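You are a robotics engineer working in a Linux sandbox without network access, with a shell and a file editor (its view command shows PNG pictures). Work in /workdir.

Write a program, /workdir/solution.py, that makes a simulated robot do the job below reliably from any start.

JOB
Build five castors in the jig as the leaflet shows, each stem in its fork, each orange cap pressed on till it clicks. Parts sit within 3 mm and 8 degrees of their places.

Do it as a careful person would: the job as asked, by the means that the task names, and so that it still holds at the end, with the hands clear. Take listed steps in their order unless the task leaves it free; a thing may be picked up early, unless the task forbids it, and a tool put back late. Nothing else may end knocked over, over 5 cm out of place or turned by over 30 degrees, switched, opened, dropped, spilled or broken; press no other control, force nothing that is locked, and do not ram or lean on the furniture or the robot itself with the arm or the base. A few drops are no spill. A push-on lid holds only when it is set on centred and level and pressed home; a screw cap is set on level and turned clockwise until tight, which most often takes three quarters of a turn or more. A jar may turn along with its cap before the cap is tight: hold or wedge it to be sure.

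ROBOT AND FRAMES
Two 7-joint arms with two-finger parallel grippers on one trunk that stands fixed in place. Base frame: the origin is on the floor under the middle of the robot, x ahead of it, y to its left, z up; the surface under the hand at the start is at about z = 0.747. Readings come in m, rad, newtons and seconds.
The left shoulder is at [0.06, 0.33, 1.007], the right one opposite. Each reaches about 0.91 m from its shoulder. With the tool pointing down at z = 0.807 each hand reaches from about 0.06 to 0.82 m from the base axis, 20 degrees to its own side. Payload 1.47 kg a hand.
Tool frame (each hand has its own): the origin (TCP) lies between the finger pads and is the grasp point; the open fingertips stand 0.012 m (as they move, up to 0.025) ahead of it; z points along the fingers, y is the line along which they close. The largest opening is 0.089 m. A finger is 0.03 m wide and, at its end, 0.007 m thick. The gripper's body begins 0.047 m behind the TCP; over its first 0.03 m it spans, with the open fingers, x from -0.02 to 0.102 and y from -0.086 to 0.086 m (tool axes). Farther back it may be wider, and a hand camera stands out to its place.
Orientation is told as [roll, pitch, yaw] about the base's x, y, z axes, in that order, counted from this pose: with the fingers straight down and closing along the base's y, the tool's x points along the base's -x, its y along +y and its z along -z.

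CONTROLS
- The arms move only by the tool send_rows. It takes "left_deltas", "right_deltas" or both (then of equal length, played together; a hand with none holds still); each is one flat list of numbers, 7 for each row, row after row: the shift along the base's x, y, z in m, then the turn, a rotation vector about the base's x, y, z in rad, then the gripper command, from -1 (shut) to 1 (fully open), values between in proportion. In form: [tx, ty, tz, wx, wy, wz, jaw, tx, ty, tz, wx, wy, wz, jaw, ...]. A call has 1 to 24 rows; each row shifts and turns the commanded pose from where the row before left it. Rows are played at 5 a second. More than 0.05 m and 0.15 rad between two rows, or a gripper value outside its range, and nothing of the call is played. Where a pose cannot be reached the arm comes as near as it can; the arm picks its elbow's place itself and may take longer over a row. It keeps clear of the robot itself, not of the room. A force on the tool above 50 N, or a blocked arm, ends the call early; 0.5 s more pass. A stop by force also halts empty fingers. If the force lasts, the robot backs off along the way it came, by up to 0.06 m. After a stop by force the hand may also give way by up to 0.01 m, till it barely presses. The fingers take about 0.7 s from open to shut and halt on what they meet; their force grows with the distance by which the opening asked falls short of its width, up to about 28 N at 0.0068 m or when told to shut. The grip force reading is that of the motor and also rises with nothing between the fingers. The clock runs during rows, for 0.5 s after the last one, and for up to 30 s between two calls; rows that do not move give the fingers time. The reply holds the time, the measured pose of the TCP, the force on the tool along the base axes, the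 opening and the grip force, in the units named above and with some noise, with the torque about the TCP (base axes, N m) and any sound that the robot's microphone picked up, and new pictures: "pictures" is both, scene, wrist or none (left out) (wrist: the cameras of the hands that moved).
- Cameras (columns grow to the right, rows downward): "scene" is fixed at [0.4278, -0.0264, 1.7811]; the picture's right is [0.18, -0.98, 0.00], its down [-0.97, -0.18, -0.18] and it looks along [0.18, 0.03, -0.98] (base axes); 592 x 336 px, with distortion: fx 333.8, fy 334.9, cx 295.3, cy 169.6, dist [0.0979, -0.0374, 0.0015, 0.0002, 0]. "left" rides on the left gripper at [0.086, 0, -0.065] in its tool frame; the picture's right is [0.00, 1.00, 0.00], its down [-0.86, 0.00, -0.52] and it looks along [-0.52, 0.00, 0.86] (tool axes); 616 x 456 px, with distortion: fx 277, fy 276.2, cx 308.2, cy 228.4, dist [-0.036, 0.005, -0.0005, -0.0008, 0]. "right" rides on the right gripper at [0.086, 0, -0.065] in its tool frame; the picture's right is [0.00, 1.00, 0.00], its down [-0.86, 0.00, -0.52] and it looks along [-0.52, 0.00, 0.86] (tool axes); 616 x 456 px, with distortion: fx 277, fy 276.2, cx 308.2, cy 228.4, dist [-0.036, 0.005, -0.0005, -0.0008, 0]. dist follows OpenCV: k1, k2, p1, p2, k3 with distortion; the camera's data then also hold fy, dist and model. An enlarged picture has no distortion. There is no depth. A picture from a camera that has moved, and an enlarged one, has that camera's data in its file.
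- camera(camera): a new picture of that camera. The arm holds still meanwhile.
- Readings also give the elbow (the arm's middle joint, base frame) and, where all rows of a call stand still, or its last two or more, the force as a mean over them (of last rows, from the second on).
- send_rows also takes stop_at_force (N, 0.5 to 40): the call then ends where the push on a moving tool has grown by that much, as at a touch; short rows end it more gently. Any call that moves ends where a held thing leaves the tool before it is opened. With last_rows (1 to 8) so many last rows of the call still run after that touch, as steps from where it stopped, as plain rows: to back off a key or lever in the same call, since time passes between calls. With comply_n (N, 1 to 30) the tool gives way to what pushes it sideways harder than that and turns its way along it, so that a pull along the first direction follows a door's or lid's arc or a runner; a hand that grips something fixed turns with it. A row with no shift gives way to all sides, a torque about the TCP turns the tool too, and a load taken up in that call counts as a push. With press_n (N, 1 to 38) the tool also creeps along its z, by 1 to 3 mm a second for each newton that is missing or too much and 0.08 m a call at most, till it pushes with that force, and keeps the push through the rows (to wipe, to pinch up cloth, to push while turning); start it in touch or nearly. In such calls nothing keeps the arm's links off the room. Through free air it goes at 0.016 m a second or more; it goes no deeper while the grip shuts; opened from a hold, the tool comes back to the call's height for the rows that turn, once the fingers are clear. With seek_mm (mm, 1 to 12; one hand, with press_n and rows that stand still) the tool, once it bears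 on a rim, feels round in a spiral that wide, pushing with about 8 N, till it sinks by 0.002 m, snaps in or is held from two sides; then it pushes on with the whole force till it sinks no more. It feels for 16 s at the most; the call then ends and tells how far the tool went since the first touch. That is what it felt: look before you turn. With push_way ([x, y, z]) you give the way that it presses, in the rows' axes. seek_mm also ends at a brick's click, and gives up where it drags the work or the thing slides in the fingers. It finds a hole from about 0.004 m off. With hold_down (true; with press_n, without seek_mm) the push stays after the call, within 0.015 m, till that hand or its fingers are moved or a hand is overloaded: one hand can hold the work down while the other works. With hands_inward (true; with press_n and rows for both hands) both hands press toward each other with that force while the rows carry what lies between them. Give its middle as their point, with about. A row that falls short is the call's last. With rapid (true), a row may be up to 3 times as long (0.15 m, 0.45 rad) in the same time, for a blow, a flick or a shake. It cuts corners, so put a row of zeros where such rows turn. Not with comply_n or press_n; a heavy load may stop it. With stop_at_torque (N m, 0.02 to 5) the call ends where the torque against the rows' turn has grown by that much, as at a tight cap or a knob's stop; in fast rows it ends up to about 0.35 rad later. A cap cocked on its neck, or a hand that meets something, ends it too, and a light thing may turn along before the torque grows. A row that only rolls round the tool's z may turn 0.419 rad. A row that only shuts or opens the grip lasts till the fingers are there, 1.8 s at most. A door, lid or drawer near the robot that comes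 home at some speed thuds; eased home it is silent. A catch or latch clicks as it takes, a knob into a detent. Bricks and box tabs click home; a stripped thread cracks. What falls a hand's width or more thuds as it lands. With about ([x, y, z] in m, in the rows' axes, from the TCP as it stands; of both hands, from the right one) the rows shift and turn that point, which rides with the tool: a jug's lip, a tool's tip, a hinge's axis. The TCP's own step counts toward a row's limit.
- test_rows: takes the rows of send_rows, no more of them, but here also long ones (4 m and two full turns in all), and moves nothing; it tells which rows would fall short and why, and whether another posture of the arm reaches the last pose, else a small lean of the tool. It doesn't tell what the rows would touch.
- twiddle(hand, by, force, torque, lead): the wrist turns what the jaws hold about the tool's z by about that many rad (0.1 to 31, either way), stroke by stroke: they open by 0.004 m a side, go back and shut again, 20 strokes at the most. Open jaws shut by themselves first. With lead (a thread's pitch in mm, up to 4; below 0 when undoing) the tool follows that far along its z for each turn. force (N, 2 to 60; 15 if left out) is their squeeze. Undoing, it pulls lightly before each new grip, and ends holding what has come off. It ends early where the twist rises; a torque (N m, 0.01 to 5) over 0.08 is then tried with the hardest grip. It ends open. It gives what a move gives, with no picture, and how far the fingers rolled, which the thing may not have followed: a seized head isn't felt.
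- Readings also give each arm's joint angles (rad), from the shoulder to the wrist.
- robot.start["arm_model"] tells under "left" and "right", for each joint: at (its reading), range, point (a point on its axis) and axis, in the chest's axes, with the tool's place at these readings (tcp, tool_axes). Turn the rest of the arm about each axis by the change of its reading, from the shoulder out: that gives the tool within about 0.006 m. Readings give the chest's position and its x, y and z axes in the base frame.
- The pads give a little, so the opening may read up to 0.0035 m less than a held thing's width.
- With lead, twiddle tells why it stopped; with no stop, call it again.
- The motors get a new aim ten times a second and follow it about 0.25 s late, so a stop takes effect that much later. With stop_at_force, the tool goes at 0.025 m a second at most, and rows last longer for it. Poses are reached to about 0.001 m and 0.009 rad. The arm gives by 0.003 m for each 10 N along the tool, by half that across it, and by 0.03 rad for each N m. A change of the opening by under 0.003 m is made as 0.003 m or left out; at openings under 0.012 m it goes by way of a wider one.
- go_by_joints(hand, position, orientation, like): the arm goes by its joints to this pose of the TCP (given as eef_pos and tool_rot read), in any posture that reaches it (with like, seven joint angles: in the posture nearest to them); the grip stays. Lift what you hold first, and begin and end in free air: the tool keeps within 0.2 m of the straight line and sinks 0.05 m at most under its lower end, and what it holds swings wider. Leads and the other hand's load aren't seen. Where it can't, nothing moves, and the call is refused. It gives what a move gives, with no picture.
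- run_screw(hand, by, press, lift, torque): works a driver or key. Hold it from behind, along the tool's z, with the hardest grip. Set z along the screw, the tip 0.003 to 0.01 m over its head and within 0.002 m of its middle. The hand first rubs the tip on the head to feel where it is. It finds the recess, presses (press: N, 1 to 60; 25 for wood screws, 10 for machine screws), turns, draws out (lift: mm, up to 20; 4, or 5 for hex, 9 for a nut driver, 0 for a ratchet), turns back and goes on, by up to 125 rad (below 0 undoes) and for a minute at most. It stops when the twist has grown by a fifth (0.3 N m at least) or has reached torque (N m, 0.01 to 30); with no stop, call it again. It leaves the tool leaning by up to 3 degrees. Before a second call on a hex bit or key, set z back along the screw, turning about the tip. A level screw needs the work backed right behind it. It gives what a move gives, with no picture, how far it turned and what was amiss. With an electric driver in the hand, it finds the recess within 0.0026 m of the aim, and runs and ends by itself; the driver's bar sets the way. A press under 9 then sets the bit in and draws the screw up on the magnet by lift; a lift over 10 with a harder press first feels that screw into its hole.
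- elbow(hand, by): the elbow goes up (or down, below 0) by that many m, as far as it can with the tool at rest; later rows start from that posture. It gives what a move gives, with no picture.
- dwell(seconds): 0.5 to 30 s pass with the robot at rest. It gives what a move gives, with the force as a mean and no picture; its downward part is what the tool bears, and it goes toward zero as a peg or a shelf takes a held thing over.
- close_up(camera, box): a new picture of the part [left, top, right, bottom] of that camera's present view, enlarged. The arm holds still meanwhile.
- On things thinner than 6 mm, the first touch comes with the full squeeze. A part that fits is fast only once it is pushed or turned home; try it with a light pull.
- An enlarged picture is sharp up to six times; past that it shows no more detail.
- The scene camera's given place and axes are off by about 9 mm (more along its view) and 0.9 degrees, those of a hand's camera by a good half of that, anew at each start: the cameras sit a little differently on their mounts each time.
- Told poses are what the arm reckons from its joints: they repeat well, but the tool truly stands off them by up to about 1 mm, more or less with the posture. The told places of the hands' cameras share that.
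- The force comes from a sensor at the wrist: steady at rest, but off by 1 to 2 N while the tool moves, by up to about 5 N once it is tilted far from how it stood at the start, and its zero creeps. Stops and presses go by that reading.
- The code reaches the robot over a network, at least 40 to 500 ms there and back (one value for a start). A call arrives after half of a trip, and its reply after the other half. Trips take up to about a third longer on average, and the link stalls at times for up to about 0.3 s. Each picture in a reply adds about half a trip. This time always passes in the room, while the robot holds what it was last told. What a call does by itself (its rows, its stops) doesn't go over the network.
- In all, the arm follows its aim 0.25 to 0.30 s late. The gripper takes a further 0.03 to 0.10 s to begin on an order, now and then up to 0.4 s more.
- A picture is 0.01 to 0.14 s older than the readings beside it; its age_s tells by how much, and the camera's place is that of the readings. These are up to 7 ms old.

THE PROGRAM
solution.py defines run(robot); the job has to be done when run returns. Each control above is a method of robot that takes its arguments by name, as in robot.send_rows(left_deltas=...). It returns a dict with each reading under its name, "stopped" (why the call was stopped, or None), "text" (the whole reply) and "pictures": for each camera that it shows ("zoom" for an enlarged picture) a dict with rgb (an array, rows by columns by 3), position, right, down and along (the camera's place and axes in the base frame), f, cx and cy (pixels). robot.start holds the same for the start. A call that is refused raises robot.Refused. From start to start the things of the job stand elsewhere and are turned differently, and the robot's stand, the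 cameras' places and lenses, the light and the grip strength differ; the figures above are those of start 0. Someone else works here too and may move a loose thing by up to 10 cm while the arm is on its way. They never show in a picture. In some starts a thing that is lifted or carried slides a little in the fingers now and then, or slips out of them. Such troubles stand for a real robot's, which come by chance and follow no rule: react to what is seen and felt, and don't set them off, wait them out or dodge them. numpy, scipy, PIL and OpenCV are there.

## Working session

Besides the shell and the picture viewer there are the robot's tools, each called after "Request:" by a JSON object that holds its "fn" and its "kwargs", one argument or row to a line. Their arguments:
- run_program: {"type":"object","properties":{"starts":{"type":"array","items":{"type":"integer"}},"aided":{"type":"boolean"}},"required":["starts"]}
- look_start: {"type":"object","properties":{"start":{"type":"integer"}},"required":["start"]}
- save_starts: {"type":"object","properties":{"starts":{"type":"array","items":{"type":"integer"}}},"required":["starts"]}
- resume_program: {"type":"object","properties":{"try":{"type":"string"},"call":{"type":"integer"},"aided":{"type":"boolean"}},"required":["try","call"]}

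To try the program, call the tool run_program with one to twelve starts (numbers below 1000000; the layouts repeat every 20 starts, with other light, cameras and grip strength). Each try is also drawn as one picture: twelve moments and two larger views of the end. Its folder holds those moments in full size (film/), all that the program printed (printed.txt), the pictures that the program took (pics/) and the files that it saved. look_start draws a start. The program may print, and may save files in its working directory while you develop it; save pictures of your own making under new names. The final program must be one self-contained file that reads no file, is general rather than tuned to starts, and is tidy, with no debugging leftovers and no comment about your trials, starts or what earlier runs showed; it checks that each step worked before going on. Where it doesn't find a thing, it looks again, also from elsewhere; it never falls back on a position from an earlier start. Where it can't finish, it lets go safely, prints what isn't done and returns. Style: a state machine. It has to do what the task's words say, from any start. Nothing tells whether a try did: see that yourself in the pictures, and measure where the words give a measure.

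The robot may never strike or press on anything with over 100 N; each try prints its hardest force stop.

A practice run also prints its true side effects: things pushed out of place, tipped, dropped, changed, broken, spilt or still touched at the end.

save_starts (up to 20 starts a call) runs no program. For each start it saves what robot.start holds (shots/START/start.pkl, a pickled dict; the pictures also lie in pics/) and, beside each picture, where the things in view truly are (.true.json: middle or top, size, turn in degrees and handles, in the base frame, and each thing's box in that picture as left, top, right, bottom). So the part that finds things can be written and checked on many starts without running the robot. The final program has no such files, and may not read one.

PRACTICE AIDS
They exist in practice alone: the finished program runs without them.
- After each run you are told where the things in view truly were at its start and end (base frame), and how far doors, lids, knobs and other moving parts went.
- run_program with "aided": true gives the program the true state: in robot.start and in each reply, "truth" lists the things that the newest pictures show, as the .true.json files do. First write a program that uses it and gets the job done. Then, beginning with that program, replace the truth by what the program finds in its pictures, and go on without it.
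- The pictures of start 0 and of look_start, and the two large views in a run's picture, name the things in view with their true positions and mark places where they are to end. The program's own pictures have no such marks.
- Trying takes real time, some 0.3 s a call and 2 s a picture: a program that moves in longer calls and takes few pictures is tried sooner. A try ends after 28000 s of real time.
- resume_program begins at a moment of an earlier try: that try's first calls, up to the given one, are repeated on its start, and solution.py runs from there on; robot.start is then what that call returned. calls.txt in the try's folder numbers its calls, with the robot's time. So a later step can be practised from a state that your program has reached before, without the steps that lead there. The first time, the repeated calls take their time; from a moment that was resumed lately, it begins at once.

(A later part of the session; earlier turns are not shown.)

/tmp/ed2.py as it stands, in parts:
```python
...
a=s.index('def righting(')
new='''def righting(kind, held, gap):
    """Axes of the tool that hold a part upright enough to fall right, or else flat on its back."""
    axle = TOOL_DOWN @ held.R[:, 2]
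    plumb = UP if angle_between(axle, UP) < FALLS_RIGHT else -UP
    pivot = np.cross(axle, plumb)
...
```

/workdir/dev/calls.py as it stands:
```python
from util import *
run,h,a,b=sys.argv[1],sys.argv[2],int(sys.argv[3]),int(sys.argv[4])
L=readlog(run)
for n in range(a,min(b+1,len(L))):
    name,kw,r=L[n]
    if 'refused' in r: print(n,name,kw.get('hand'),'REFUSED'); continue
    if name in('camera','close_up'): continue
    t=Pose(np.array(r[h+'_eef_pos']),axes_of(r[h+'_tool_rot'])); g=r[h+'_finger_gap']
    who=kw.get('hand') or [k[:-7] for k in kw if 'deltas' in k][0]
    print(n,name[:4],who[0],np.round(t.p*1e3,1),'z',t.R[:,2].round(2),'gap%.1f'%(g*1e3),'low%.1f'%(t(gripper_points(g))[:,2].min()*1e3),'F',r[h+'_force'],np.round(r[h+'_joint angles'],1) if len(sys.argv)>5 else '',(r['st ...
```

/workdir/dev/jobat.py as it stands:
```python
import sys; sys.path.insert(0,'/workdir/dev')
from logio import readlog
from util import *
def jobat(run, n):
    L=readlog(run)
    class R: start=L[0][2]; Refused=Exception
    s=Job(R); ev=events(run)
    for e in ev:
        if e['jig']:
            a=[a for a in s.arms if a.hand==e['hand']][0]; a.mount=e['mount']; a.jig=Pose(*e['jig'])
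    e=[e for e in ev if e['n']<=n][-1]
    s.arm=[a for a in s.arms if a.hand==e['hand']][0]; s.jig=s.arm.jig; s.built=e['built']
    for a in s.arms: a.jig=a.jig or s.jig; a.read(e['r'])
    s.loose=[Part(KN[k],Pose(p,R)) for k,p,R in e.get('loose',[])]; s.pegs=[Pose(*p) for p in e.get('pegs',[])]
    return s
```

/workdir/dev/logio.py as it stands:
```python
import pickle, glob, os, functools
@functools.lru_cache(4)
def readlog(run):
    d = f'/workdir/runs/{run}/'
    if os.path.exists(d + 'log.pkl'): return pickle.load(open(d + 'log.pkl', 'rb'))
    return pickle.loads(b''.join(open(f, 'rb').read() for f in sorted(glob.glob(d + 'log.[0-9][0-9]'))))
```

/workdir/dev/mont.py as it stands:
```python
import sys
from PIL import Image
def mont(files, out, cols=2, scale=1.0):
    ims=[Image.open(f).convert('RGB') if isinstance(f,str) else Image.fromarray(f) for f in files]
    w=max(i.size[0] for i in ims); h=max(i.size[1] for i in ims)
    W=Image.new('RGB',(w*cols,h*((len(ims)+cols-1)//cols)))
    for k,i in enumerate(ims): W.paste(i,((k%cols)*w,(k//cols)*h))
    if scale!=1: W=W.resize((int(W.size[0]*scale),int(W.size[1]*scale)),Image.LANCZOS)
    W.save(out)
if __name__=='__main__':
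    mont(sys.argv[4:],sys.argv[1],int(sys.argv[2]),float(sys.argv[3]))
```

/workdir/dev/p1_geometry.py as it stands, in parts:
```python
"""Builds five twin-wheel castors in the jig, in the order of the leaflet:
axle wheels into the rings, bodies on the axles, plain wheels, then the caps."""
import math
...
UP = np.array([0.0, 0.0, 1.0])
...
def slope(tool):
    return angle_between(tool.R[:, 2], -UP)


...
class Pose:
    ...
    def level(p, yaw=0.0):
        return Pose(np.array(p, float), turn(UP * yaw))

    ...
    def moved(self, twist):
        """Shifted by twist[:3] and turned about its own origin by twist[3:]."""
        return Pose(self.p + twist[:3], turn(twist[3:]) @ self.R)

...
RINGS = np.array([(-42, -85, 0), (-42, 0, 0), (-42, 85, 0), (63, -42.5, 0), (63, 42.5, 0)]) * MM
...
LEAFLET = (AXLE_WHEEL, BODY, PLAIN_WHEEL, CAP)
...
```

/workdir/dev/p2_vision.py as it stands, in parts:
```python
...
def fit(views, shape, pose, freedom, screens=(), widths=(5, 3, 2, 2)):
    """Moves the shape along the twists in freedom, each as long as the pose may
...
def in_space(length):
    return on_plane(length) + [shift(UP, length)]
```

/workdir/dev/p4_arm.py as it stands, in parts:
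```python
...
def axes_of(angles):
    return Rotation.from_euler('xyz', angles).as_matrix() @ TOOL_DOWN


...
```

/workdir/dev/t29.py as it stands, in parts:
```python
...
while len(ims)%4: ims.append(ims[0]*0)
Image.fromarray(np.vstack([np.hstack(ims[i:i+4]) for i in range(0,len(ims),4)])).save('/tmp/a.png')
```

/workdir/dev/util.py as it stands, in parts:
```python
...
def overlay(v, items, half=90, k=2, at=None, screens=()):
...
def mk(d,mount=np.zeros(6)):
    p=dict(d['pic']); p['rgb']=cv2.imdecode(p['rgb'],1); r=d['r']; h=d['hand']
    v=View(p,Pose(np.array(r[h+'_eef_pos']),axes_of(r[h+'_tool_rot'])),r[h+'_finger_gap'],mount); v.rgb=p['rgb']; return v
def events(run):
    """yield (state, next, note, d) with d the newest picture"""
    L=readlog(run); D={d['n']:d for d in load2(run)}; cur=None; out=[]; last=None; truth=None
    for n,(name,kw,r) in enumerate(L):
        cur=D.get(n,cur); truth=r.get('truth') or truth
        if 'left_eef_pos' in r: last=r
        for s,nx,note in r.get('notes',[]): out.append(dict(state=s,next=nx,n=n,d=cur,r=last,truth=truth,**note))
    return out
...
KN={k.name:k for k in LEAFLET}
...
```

```bash
cd /workdir/dev; python3 calls.py 018_start39 right 276 305 j | cut -c1-150; echo; python3 calls.py 018_start40 left 133 150 j | cut -c1-170
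```

```text
277 send r [ 631.3 -140.8  803.4] z [ 0.24 -0.11 -0.97] gap10.7 low774.8 F [0.9, 0.3, 0.4] [ 0.3  0.5  0.   1.9 -0.4  0.6  2.3]  grip>HAND_OVER hand_o
278 send r [468.5 -47.2 855.8] z [ 0.07  0.65 -0.76] gap10.7 low823.6 F [0.8, 0.0, 0.6] [-0.9  0.7  1.4  2.5 -0.1  0.2 -0.4] 
279 send r [320.2  35.5 853.5] z [ 0.18  0.62 -0.77] gap10.7 low825.8 F [0.8, 0.0, 0.7] [-0.5  0.2  1.2  2.7 -0.8 -0.3 -1.4] 
280 send r [322.1  37.4 766.3] z [ 0.18  0.62 -0.77] gap10.7 low738.6 F [0.9, -0.5, 1.4] [ 0.2  0.5  0.6  2.7 -0.3 -0.6 -2. ]  20 (right hand): the fo
281 send r [322.6  38.9 767.9] z [ 0.17  0.63 -0.76] gap34.8 low732.8 F [0.0, 0.7, 3.6] [ 0.1  0.5  0.6  2.7 -0.3 -0.6 -2. ] 
282 send r [315.   12.5 797. ] z [ 0.17  0.62 -0.76] gap34.5 low762.0 F [0.4, 0.0, 1.0] [-0.1  0.4  0.7  2.8 -0.5 -0.5 -1.8]  put_down>CHOOSE
283 send r [337.2  41.  864.4] z [ 0.55 -0.38 -0.74] gap88.7 low824.3 F [0.5, 0.3, 1.0] [ 0.9  0.9  0.6  1.6  2.1 -1.5 -1.4] 
284 send r [345.4  51.4 868.4] z [ 0.19 -0.16 -0.97] gap88.7 low852.7 F [0.4, -0.1, 0.8] [ 0.7  0.8  0.7  1.5  2.4 -1.2 -0.9] 
286 send r [374.5  11.6 872.7] z [ 0.06  0.19 -0.98] gap88.7 low857.7 F [0.6, -0.1, 0.7] [ 0.3  0.5  0.7  1.8  2.8 -0.8 -0.2] 
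288 send r [385.7  32.5 872.4] z [-0.16 -0.12 -0.98] gap88.7 low857.2 F [0.4, -0.2, 1.1] [ 0.4  1.2  1.2  1.1  2.2 -1.6 -2.5] 
289 send r [386.6  34.7 872.7] z [-0.13 -0.16 -0.98] gap88.7 low857.8 F [0.6, -0.1, 1.0] [ 0.4  1.2  1.2  1.1  2.2 -1.6 -2.7] 
291 send r [379.4  31.  872.5] z [-0.03 -0.19 -0.98] gap88.7 low857.7 F [0.5, 0.2, 0.8] [ 0.4  1.2  1.3  1.2  2.1 -1.6 -3.1] 
293 send r [ 467.3 -313.5  941.6] z [-0.15  0.16 -0.98] gap88.7 low920.5 F [0.4, -0.1, 1.1] [-0.7  0.6  1.   1.6  2.8 -1.3 -1.4] 
294 send r [ 512.3 -493.4  977.7] z [ 0.  0. -1.] gap88.7 low965.5 F [0.3, 0.0, 1.2] [-0.7  0.6  0.6  1.2  2.8 -1.4 -0.4] 
295 send l [ 512.6 -493.5  977.6] z [ 0.  0. -1.] gap88.7 low965.4 F [0.4, -0.1, 1.2] [-0.7  0.6  0.6  1.2  2.8 -1.4 -0.4] 
297 send l [ 512.6 -493.3  977.6] z [ 0.  0. -1.] gap88.7 low965.4 F [0.2, -0.4, 1.1] [-0.7  0.6  0.6  1.2  2.8 -1.4 -0.4] 
299 send l [ 512.7 -493.3  977.6] z [ 0.  0. -1.] gap88.7 low965.4 F [0.4, 0.1, 1.2] [-0.7  0.6  0.6  1.2  2.8 -1.4 -0.4] 
300 send r [ 427.2 -251.9  920.2] z [-0.09 -0.08 -0.99] gap65.5 low895.7 F [0.3, 0.1, 1.4] [-0.6  0.6  1.2  1.8  2.5 -1.3 -2.1] 
301 send r [369.9 -94.9 882.2] z [-0.14 -0.14 -0.98] gap65.5 low855.3 F [0.5, -0.2, 1.4] [-0.2  1.2  1.6  1.8  2.1 -1.7 -3.1] 
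303 send r [369.2 -94.4 881.1] z [-0.13 -0.13 -0.98] gap66.0 low854.6 F [0.4, 0.1, 1.0] [-0.2  1.2  1.6  1.8  2.  -1.6 -3.1] 
305 go_b r [ 511.3 -494.5  977.1] z [ 0.01 -0.   -1.  ] gap65.5 low957.4 F [0.4, 0.1, 1.2] [-0.2  0.  -0.2  2.   0.   1.1  2.5]  approach>CHOOSE

133 send l [511.6 494.  975.9] z [ 0.  0. -1.] gap33.6 low951.3 F [0.3, -0.1, 0.2] [ 0.2  0.  -0.5  2.   0.   1.1 -2.5] 
134 go_b r [511.6 493.9 975.9] z [ 0.  0. -1.] gap33.6 low951.3 F [0.1, -0.2, 0.2] [ 0.2  0.  -0.5  2.   0.   1.1 -2.5] 
135 go_b l [467.9  91.9 976.1] z [ 0.01 -0.86 -0.5 ] gap33.6 low920.9 F [0.0, -0.2, 0.3] [-0.9  1.3  1.7  1.8  2.6 -0.8  0.7] 
137 send l [418.2  73.6 965.1] z [-0.   -0.86 -0.51] gap33.6 low911.1 F [0.1, -0.4, 0.3] [-1.   1.2  1.7  2.1  2.6 -0.7  0.8] 
139 send l [417.9  67.2 959.9] z [-0.   -0.86 -0.51] gap33.6 low905.9 F [0.3, -0.3, 0.6] [-1.   1.2  1.7  2.1  2.6 -0.7  0.8] 
140 send l [418.1  40.  944. ] z [-0.   -0.86 -0.51] gap33.6 low890.0 F [0.1, -0.1, 0.3] [-0.9  1.2  1.7  2.1  2.6 -0.6  0.8] 
141 send l [418.1  40.1 944.1] z [-0.   -0.86 -0.51] gap8.0 low890.1 F [-0.1, -0.4, 0.4] [-0.9  1.2  1.7  2.1  2.6 -0.6  0.8] 
142 send r [418.1  40.1 944. ] z [-0.   -0.86 -0.52] gap8.0 low890.1 F [0.1, -0.1, 0.3] [-0.9  1.2  1.7  2.1  2.6 -0.6  0.8] 
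143 send r [418.1  40.  944. ] z [-0.   -0.86 -0.52] gap8.0 low890.1 F [0.0, -0.5, 0.4] [-0.9  1.2  1.7  2.1  2.6 -0.6  0.8] 
144 go_b r [418.1  40.  944. ] z [-0.   -0.86 -0.52] gap8.0 low890.1 F [0.1, -0.4, 0.2] [-0.9  1.2  1.7  2.1  2.6 -0.6  0.8] 
146 go_by_joints left REFUSED
147 send l [417.5  42.4 940.6] z [-0.75 -0.57 -0.35] gap8.0 low869.5 F [-0.1, -0.4, 0.3] [-0.1  1.4  1.3  0.9  3.  -1.7 -0.1] 
148 send l [417.4  43.7 940.5] z [-0.75 -0.57 -0.35] gap8.0 low869.4 F [0.1, 0.0, 0.0] [-0.1  1.4  1.3  1.   3.  -1.6 -0.1]  hand_over>CARRY
149 send l [417.4  43.6 940.5] z [-0.75 -0.57 -0.35] gap8.0 low869.4 F [0.0, -0.1, 0.0] [-0.1  1.4  1.3  1.   3.  -1.6 -0.1] 
150 send l [417.4  43.6 940.5] z [-0.75 -0.57 -0.35] gap8.0 low869.4 F [0.1, 0.0, 0.2] [-0.1  1.4  1.3  1.   3.  -1.6 -0.1] 
```

```bash
cd /workdir/dev; cat > t31.py <<'EOF'
from util import *
for run in sys.argv[1:]:
    L=readlog(run); last=None
    for n,(name,kw,r) in enumerate(L):
        if name=='go_by_joints' and n>4:
            h=kw['hand']; t=Pose(np.array(kw['position']),axes_of(kw['orientation']))
            if slope(t)>0.3 or 'refused' in r:
                print(run[-2:],n,h[0],np.round(t.p*1e3).astype(int),'z',t.R[:,2].round(1),'x',t.R[:,0].round(1),np.round(last[h+'_joint angles'],1),'->',r.get('refused','')[:30] or np.round(r[h+'_joint angles'],1))
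        if 'left_eef_pos' in r: last=r
EOF
python3 t31.py 018_start{39,40,41,42,43}; python3 calls.py 018_start42 left 96 103 | cut -c1-150; python3 calls.py 018_start42 right 96 103 | cut -c1-150
```

```text
39 356 r [358 -17 932] z [-0.   0.9 -0.5] x [-1.   0.1  0.2] [ 0.4  0.   0.3  2.2 -0.   1.   0.6] -> it found no way there; nothing
39 357 r [370 -17 959] z [-0.2  0.9 -0.4] x [-0.8  0.1  0.6] [ 0.4  0.   0.3  2.2 -0.   1.   0.6] -> [ 1.9 -1.4 -1.5  2.6 -0.6  0.6 -1.9]
39 358 l [482  61 944] z [-0.2 -0.9 -0.4] x [-1.   0.1  0.2] [-0.2  0.  -0.1  2.   0.   1.1 -2.5] -> [-1.1  1.6  1.6  2.2 -0.6  0.9 -2.4]
40 134 r [418 -12 930] z [-0.   0.9 -0.5] x [ 0.  -0.5 -0.9] [ 0.6 -0.   0.1  2.2 -0.   1.   0.6] -> [ 0.4 -0.  -0.   2.5  1.5  0.9  0.9]
40 135 l [468  91 976] z [ 0.  -0.9 -0.5] x [-1. -0.  0.] [ 0.2  0.  -0.5  2.   0.   1.1 -2.5] -> [-0.9  1.3  1.7  1.8  2.6 -0.8  0.7]
40 146 l [418  51 923] z [ 0.  0. -1.] x [ 0.2 -1.   0. ] [-0.9  1.2  1.7  2.1  2.6 -0.6  0.8] -> it found no way there; nothing
40 332 r [366 -23 955] z [ 0.   1.  -0.2] x [-0.7  0.1  0.7] [ 0.3 -0.1  0.4  2.   0.   1.3  0.5] -> it found no way there; nothing
40 333 r [388 -23 976] z [-0.1  1.  -0.2] x [-0.3  0.1  0.9] [ 0.3 -0.1  0.4  2.   0.   1.3  0.5] -> [ 1.9 -1.4 -1.6  2.7  0.1  0.3 -1.9]
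40 334 l [463  77 905] z [-0.1 -1.  -0.2] x [-0.8 -0.   0.7] [-0.2  1.4  1.4  1.1  3.  -1.6 -0.1] -> [ 1.8 -1.7 -1.8  2.4 -0.5  0.6 -2.2]
40 373 l [460  27 977] z [-0.  -1.  -0.1] x [-0.4  0.1 -0.9] [ 0.4 -0.1  0.2  2.   0.   1.3 -0.7] -> [0.  0.1 0.1 2.4 1.6 1.3 1.1]
40 374 r [375 -77 910] z [ 0.   1.  -0.1] x [0.9 0.1 0.5] [-0.   0.  -0.3  2.   0.   1.1  2.5] -> [-1.4  0.9  1.5  2.7  1.1  0.6 -1.5]
40 385 r [418 -49 923] z [ 0.  0. -1.] x [1.  0.1 0. ] [-1.1  1.   1.5  2.5  1.2  0.4 -1.5] -> it found no way there; nothing
41 189 r [436 -20 980] z [ 0.  1. -0.] x [-0.6 -0.  -0.8] [0.3 0.  0.3 2.2 0.  1.  0.6] -> [-0.1  0.1  0.3  2.4  1.7  1.4  1.2]
41 190 l [420  77 875] z [ 0. -1. -0.] x [ 0. -0.  1.] [-0.2  0.  -0.2  2.   0.   1.1 -2.5] -> [-1.4  1.7  1.2  2.6 -0.3  0.4 -1.7]
42 91 r [418 -27 922] z [0. 1. 0.] x [-1.  0.  0.] [ 0.4 -0.   0.3  2.2 -0.   1.   0.6] -> it found no way there; nothing
42 92 r [417 -27 922] z [ 0.  1. -0.] x [-0.9  0.   0.5] [ 0.4 -0.   0.3  2.2 -0.   1.   0.6] -> [-0.1  0.3  0.3  2.5  1.7  1.4  2.5]
42 93 l [393  81 878] z [ 0. -1.  0.] x [0.5 0.  0.9] [-0.2  0.  -0.1  2.   0.   1.1 -2.5] -> [-1.4  1.4  1.3  2.6  0.5  0.4 -1.8]
42 129 l [417  26 922] z [-0. -1. -0.] x [ 1. -0.  0.] [ 0.1 -0.   0.6  2.2  0.   1.  -0.7] -> [ 1.1  0.4 -0.9  2.5  1.9  1.8 -1.1]
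42 130 r [417 -82 872] z [-0.  1. -0.] x [-0.  0.  1.] [-0.1  0.  -0.2  2.   0.   1.1  2.5] -> [-1.5  1.7  1.2  2.6 -0.3  0.4 -1.7]
42 166 r [417 -27 922] z [-0.  1.  0.] x [-1. -0.  0.] [0.1 0.  0.5 2.2 0.  1.  0.6] -> [-0.6  0.4  0.8  2.5  1.6  1.3  2. ]
42 167 l [417  81 872] z [-0. -1.  0.] x [-0.  0.  1.] [ 0.6  0.  -1.   2.   0.   1.1 -2.6] -> [-1.5  1.8  1.2  2.6 -0.3  0.4 -1.7]
43 333 r [358 -15 910] z [ 0.   1.  -0.3] x [-1.  0.  0.] [ 1.2 -0.  -0.5  2.2 -0.   1.   0.6] -> it found no way there; nothing
43 334 r [359 -15 939] z [-0.1  1.  -0.2] x [-0.9  0.   0.5] [ 1.2 -0.  -0.5  2.2 -0.   1.   0.6] -> it found no way there; nothing
43 335 r [371 -15 883] z [ 0.1  1.  -0.2] x [-0.9  0.  -0.5] [ 1.2 -0.  -0.5  2.2 -0.   1.   0.6] -> [-0.1  0.1  0.4  2.7  1.9  1.2  1.4]
43 336 l [389  82 893] z [ 0.1 -1.  -0.2] x [ 0.3 -0.2  0.9] [ 0.1  0.  -0.4  2.   0.   1.1 -2.6] -> [-1.5  1.4  1.3  2.8 -0.1  0.1 -1.4]
97 send l [416.6  52.1 918.1] z [ 0.03 -1.    0.08] gap35.9 low824.0 F [2.2, -3.5, 2.1]  
98 send l [417.   22.7 920.2] z [ 0.03 -1.    0.07] gap35.9 low827.7 F [2.1, -3.6, 1.8]  
99 send l [416.5  22.8 920.6] z [ 0.02 -1.    0.07] gap30.0 low828.0 F [2.4, -2.7, 2.0]  
100 send l [416.6  22.8 920.5] z [ 0.02 -1.    0.07] gap36.3 low827.9 F [2.1, -3.4, 2.1]  
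101 send l [413.8 102.5 914. ] z [ 0.02 -1.    0.07] gap36.3 low821.4 F [2.0, -3.3, 2.1]  
102 go_b l [510.7 494.7 977.2] z [ 0. -0. -1.] gap36.3 low952.9 F [0.4, 0.4, 0.0]  
103 go_b r [510.7 494.8 977.2] z [ 0.  0. -1.] gap36.3 low952.9 F [0.5, 0.2, 0.0]   hand_over>PUT_DOWN
97 send l [417.2 -26.6 921.8] z [ 0.  1. -0.] gap21.1 low829.3 F [0.2, 0.7, -0.6]  
98 send l [417.2 -26.6 921.8] z [ 0.  1. -0.] gap21.1 low829.3 F [0.0, 0.7, -0.5]  
99 send l [417.2 -26.6 921.8] z [ 0.  1. -0.] gap21.1 low829.3 F [0.1, 0.0, -0.4]  
100 send l [417.2 -26.5 921.8] z [ 0.  1. -0.] gap21.1 low829.3 F [0.1, 1.0, -0.5]  
101 send l [417.2 -26.5 921.8] z [ 0.  1. -0.] gap21.1 low829.3 F [0.0, 0.6, -0.7]  
102 go_b l [417.1 -26.5 921.8] z [ 0.  1. -0.] gap21.1 low829.3 F [0.1, 0.9, -0.7]  
103 go_b r [417.  -50.9 922.3] z [ 0. -0. -1.] gap21.1 low897.2 F [-0.1, 0.3, -0.2]   hand_over>PUT_DOWN
```

```bash
cd /workdir/dev; cat logio.py; ls ../runs/009_start2[4-8]/ | head -30 | tr '\n' ' '; cat > t32.py <<'EOF'
from jobat import *
from PIL import Image
ims=[]
for run in sys.argv[1:]:
    line=[]
    for e in events(run):
        if e['state']=='carry' and e['next']=='INSERT' and e['kind']!='axle wheel':
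            v=mk(e['d'],e['mount']); kind=KN[e['kind']]; low=LEAFLET[LEAFLET.index(kind)-1]; jig=Pose(*e['jig'])
            goal=jig@Pose.level(RINGS[e['seat']]+UP*low.seated); scr=[(kind.shape,v.tool@Pose(*e['held']))]
            f=fit([v],low.shape,goal,in_space(0.0005),scr)
            bad=max(fit([v],low.shape,goal.moved(t),in_space(0.0005),scr).support for t in ([0.006,0,0,0,0,0],[0,0.006,0,0,0,0],[0,0,0.005,0.2,0,0]))
            line.append('%s%.2f/%.2f(%d)'%(low.name[0],f.support,bad,f.count))
            if len([1 for k,_ in ims if k is low])<1: ims.append((low,overlay(v,[(low.shape,f.pose)],half=110,k=1.8,screens=scr)))
    print(run,*line)
Image.fromarray(np.hstack([i for _,i in ims])).save('/tmp/a.png')
EOF
OMP_NUM_THREADS=1 python3 t32.py 009_start25 009_start27 009_start30 009_start31 016_start35 2>&1 | tail
```

```text
import pickle, glob, os, functools
@functools.lru_cache(4)
def readlog(run):
    d = f'/workdir/runs/{run}/'
    if os.path.exists(d + 'log.pkl'): return pickle.load(open(d + 'log.pkl', 'rb'))
    return pickle.loads(b''.join(open(f, 'rb').read() for f in sorted(glob.glob(d + 'log.[0-9][0-9]'))))
../runs/009_start24/: calls.txt film.png out.txt printed.txt solution.py  ../runs/009_start25/: calls.txt film.png log.pkl out.txt printed.txt solution.py  ../runs/009_start26/: calls.txt film.png log.pkl out.txt printed.txt solution.py  ../runs/009_start27/: calls.txt film.png out.txt printed.txt solution.py  Traceback (most recent call last):
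  File "/workdir/dev/t32.py", line 6, in <module>
    for e in events(run):
             ~~~~~~^^^^^
  File "/workdir/dev/util.py", line 44, in events
    L=readlog(run); D={d['n']:d for d in load2(run)}; cur=None; out=[]; last=None; truth=None
  File "/workdir/dev/logio.py", line 6, in readlog
    return pickle.loads(b''.join(open(f, 'rb').read() for f in sorted(glob.glob(d + 'log.[0-9][0-9]'))))
           ~~~~~~~~~~~~^^^^^^^^^^^^^^^^^^^^^^^^^^^^^^^^^^^^^^^^^^^^^^^^^^^^^^^^^^^^^^^^^^^^^^^^^^^^^^^^^
EOFError: Ran out of input
```

```bash
cd /workdir/dev; OMP_NUM_THREADS=1 python3 t32.py $(ls ../runs/009*/log.pkl | cut -d/ -f3) 016_start35 2>&1 | tail
```

```text
009_start25 a0.84/0.73(92) a0.90/0.70(122) a0.87/0.75(125) a0.84/0.51(185)
009_start26 a0.91/0.72(115) a0.90/0.74(113) a0.89/0.71(114) a0.86/0.49(180)
009_start28 a0.91/0.70(120) a0.90/0.71(125) a0.90/0.68(122) a0.86/0.46(182)
009_start31 a0.92/0.70(116) a0.85/0.67(134) a0.89/0.68(133) a0.87/0.72(127)
016_start35 b0.69/0.65(59) b0.79/0.68(59) b0.72/0.53(62) b0.73/0.61(60) b0.66/0.54(62) b0.63/0.59(62) b0.69/0.70(60) b0.80/0.62(59) b0.41/0.52(80) b0.33/0.57(78) p0.94/0.70(102) p0.94/0.68(105) p0.96/0.67(101) p0.94/0.68(102) p0.98/0.70(104) p0.93/0.71(100) p0.90/0.61(136) p0.93/0.60(114)
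```

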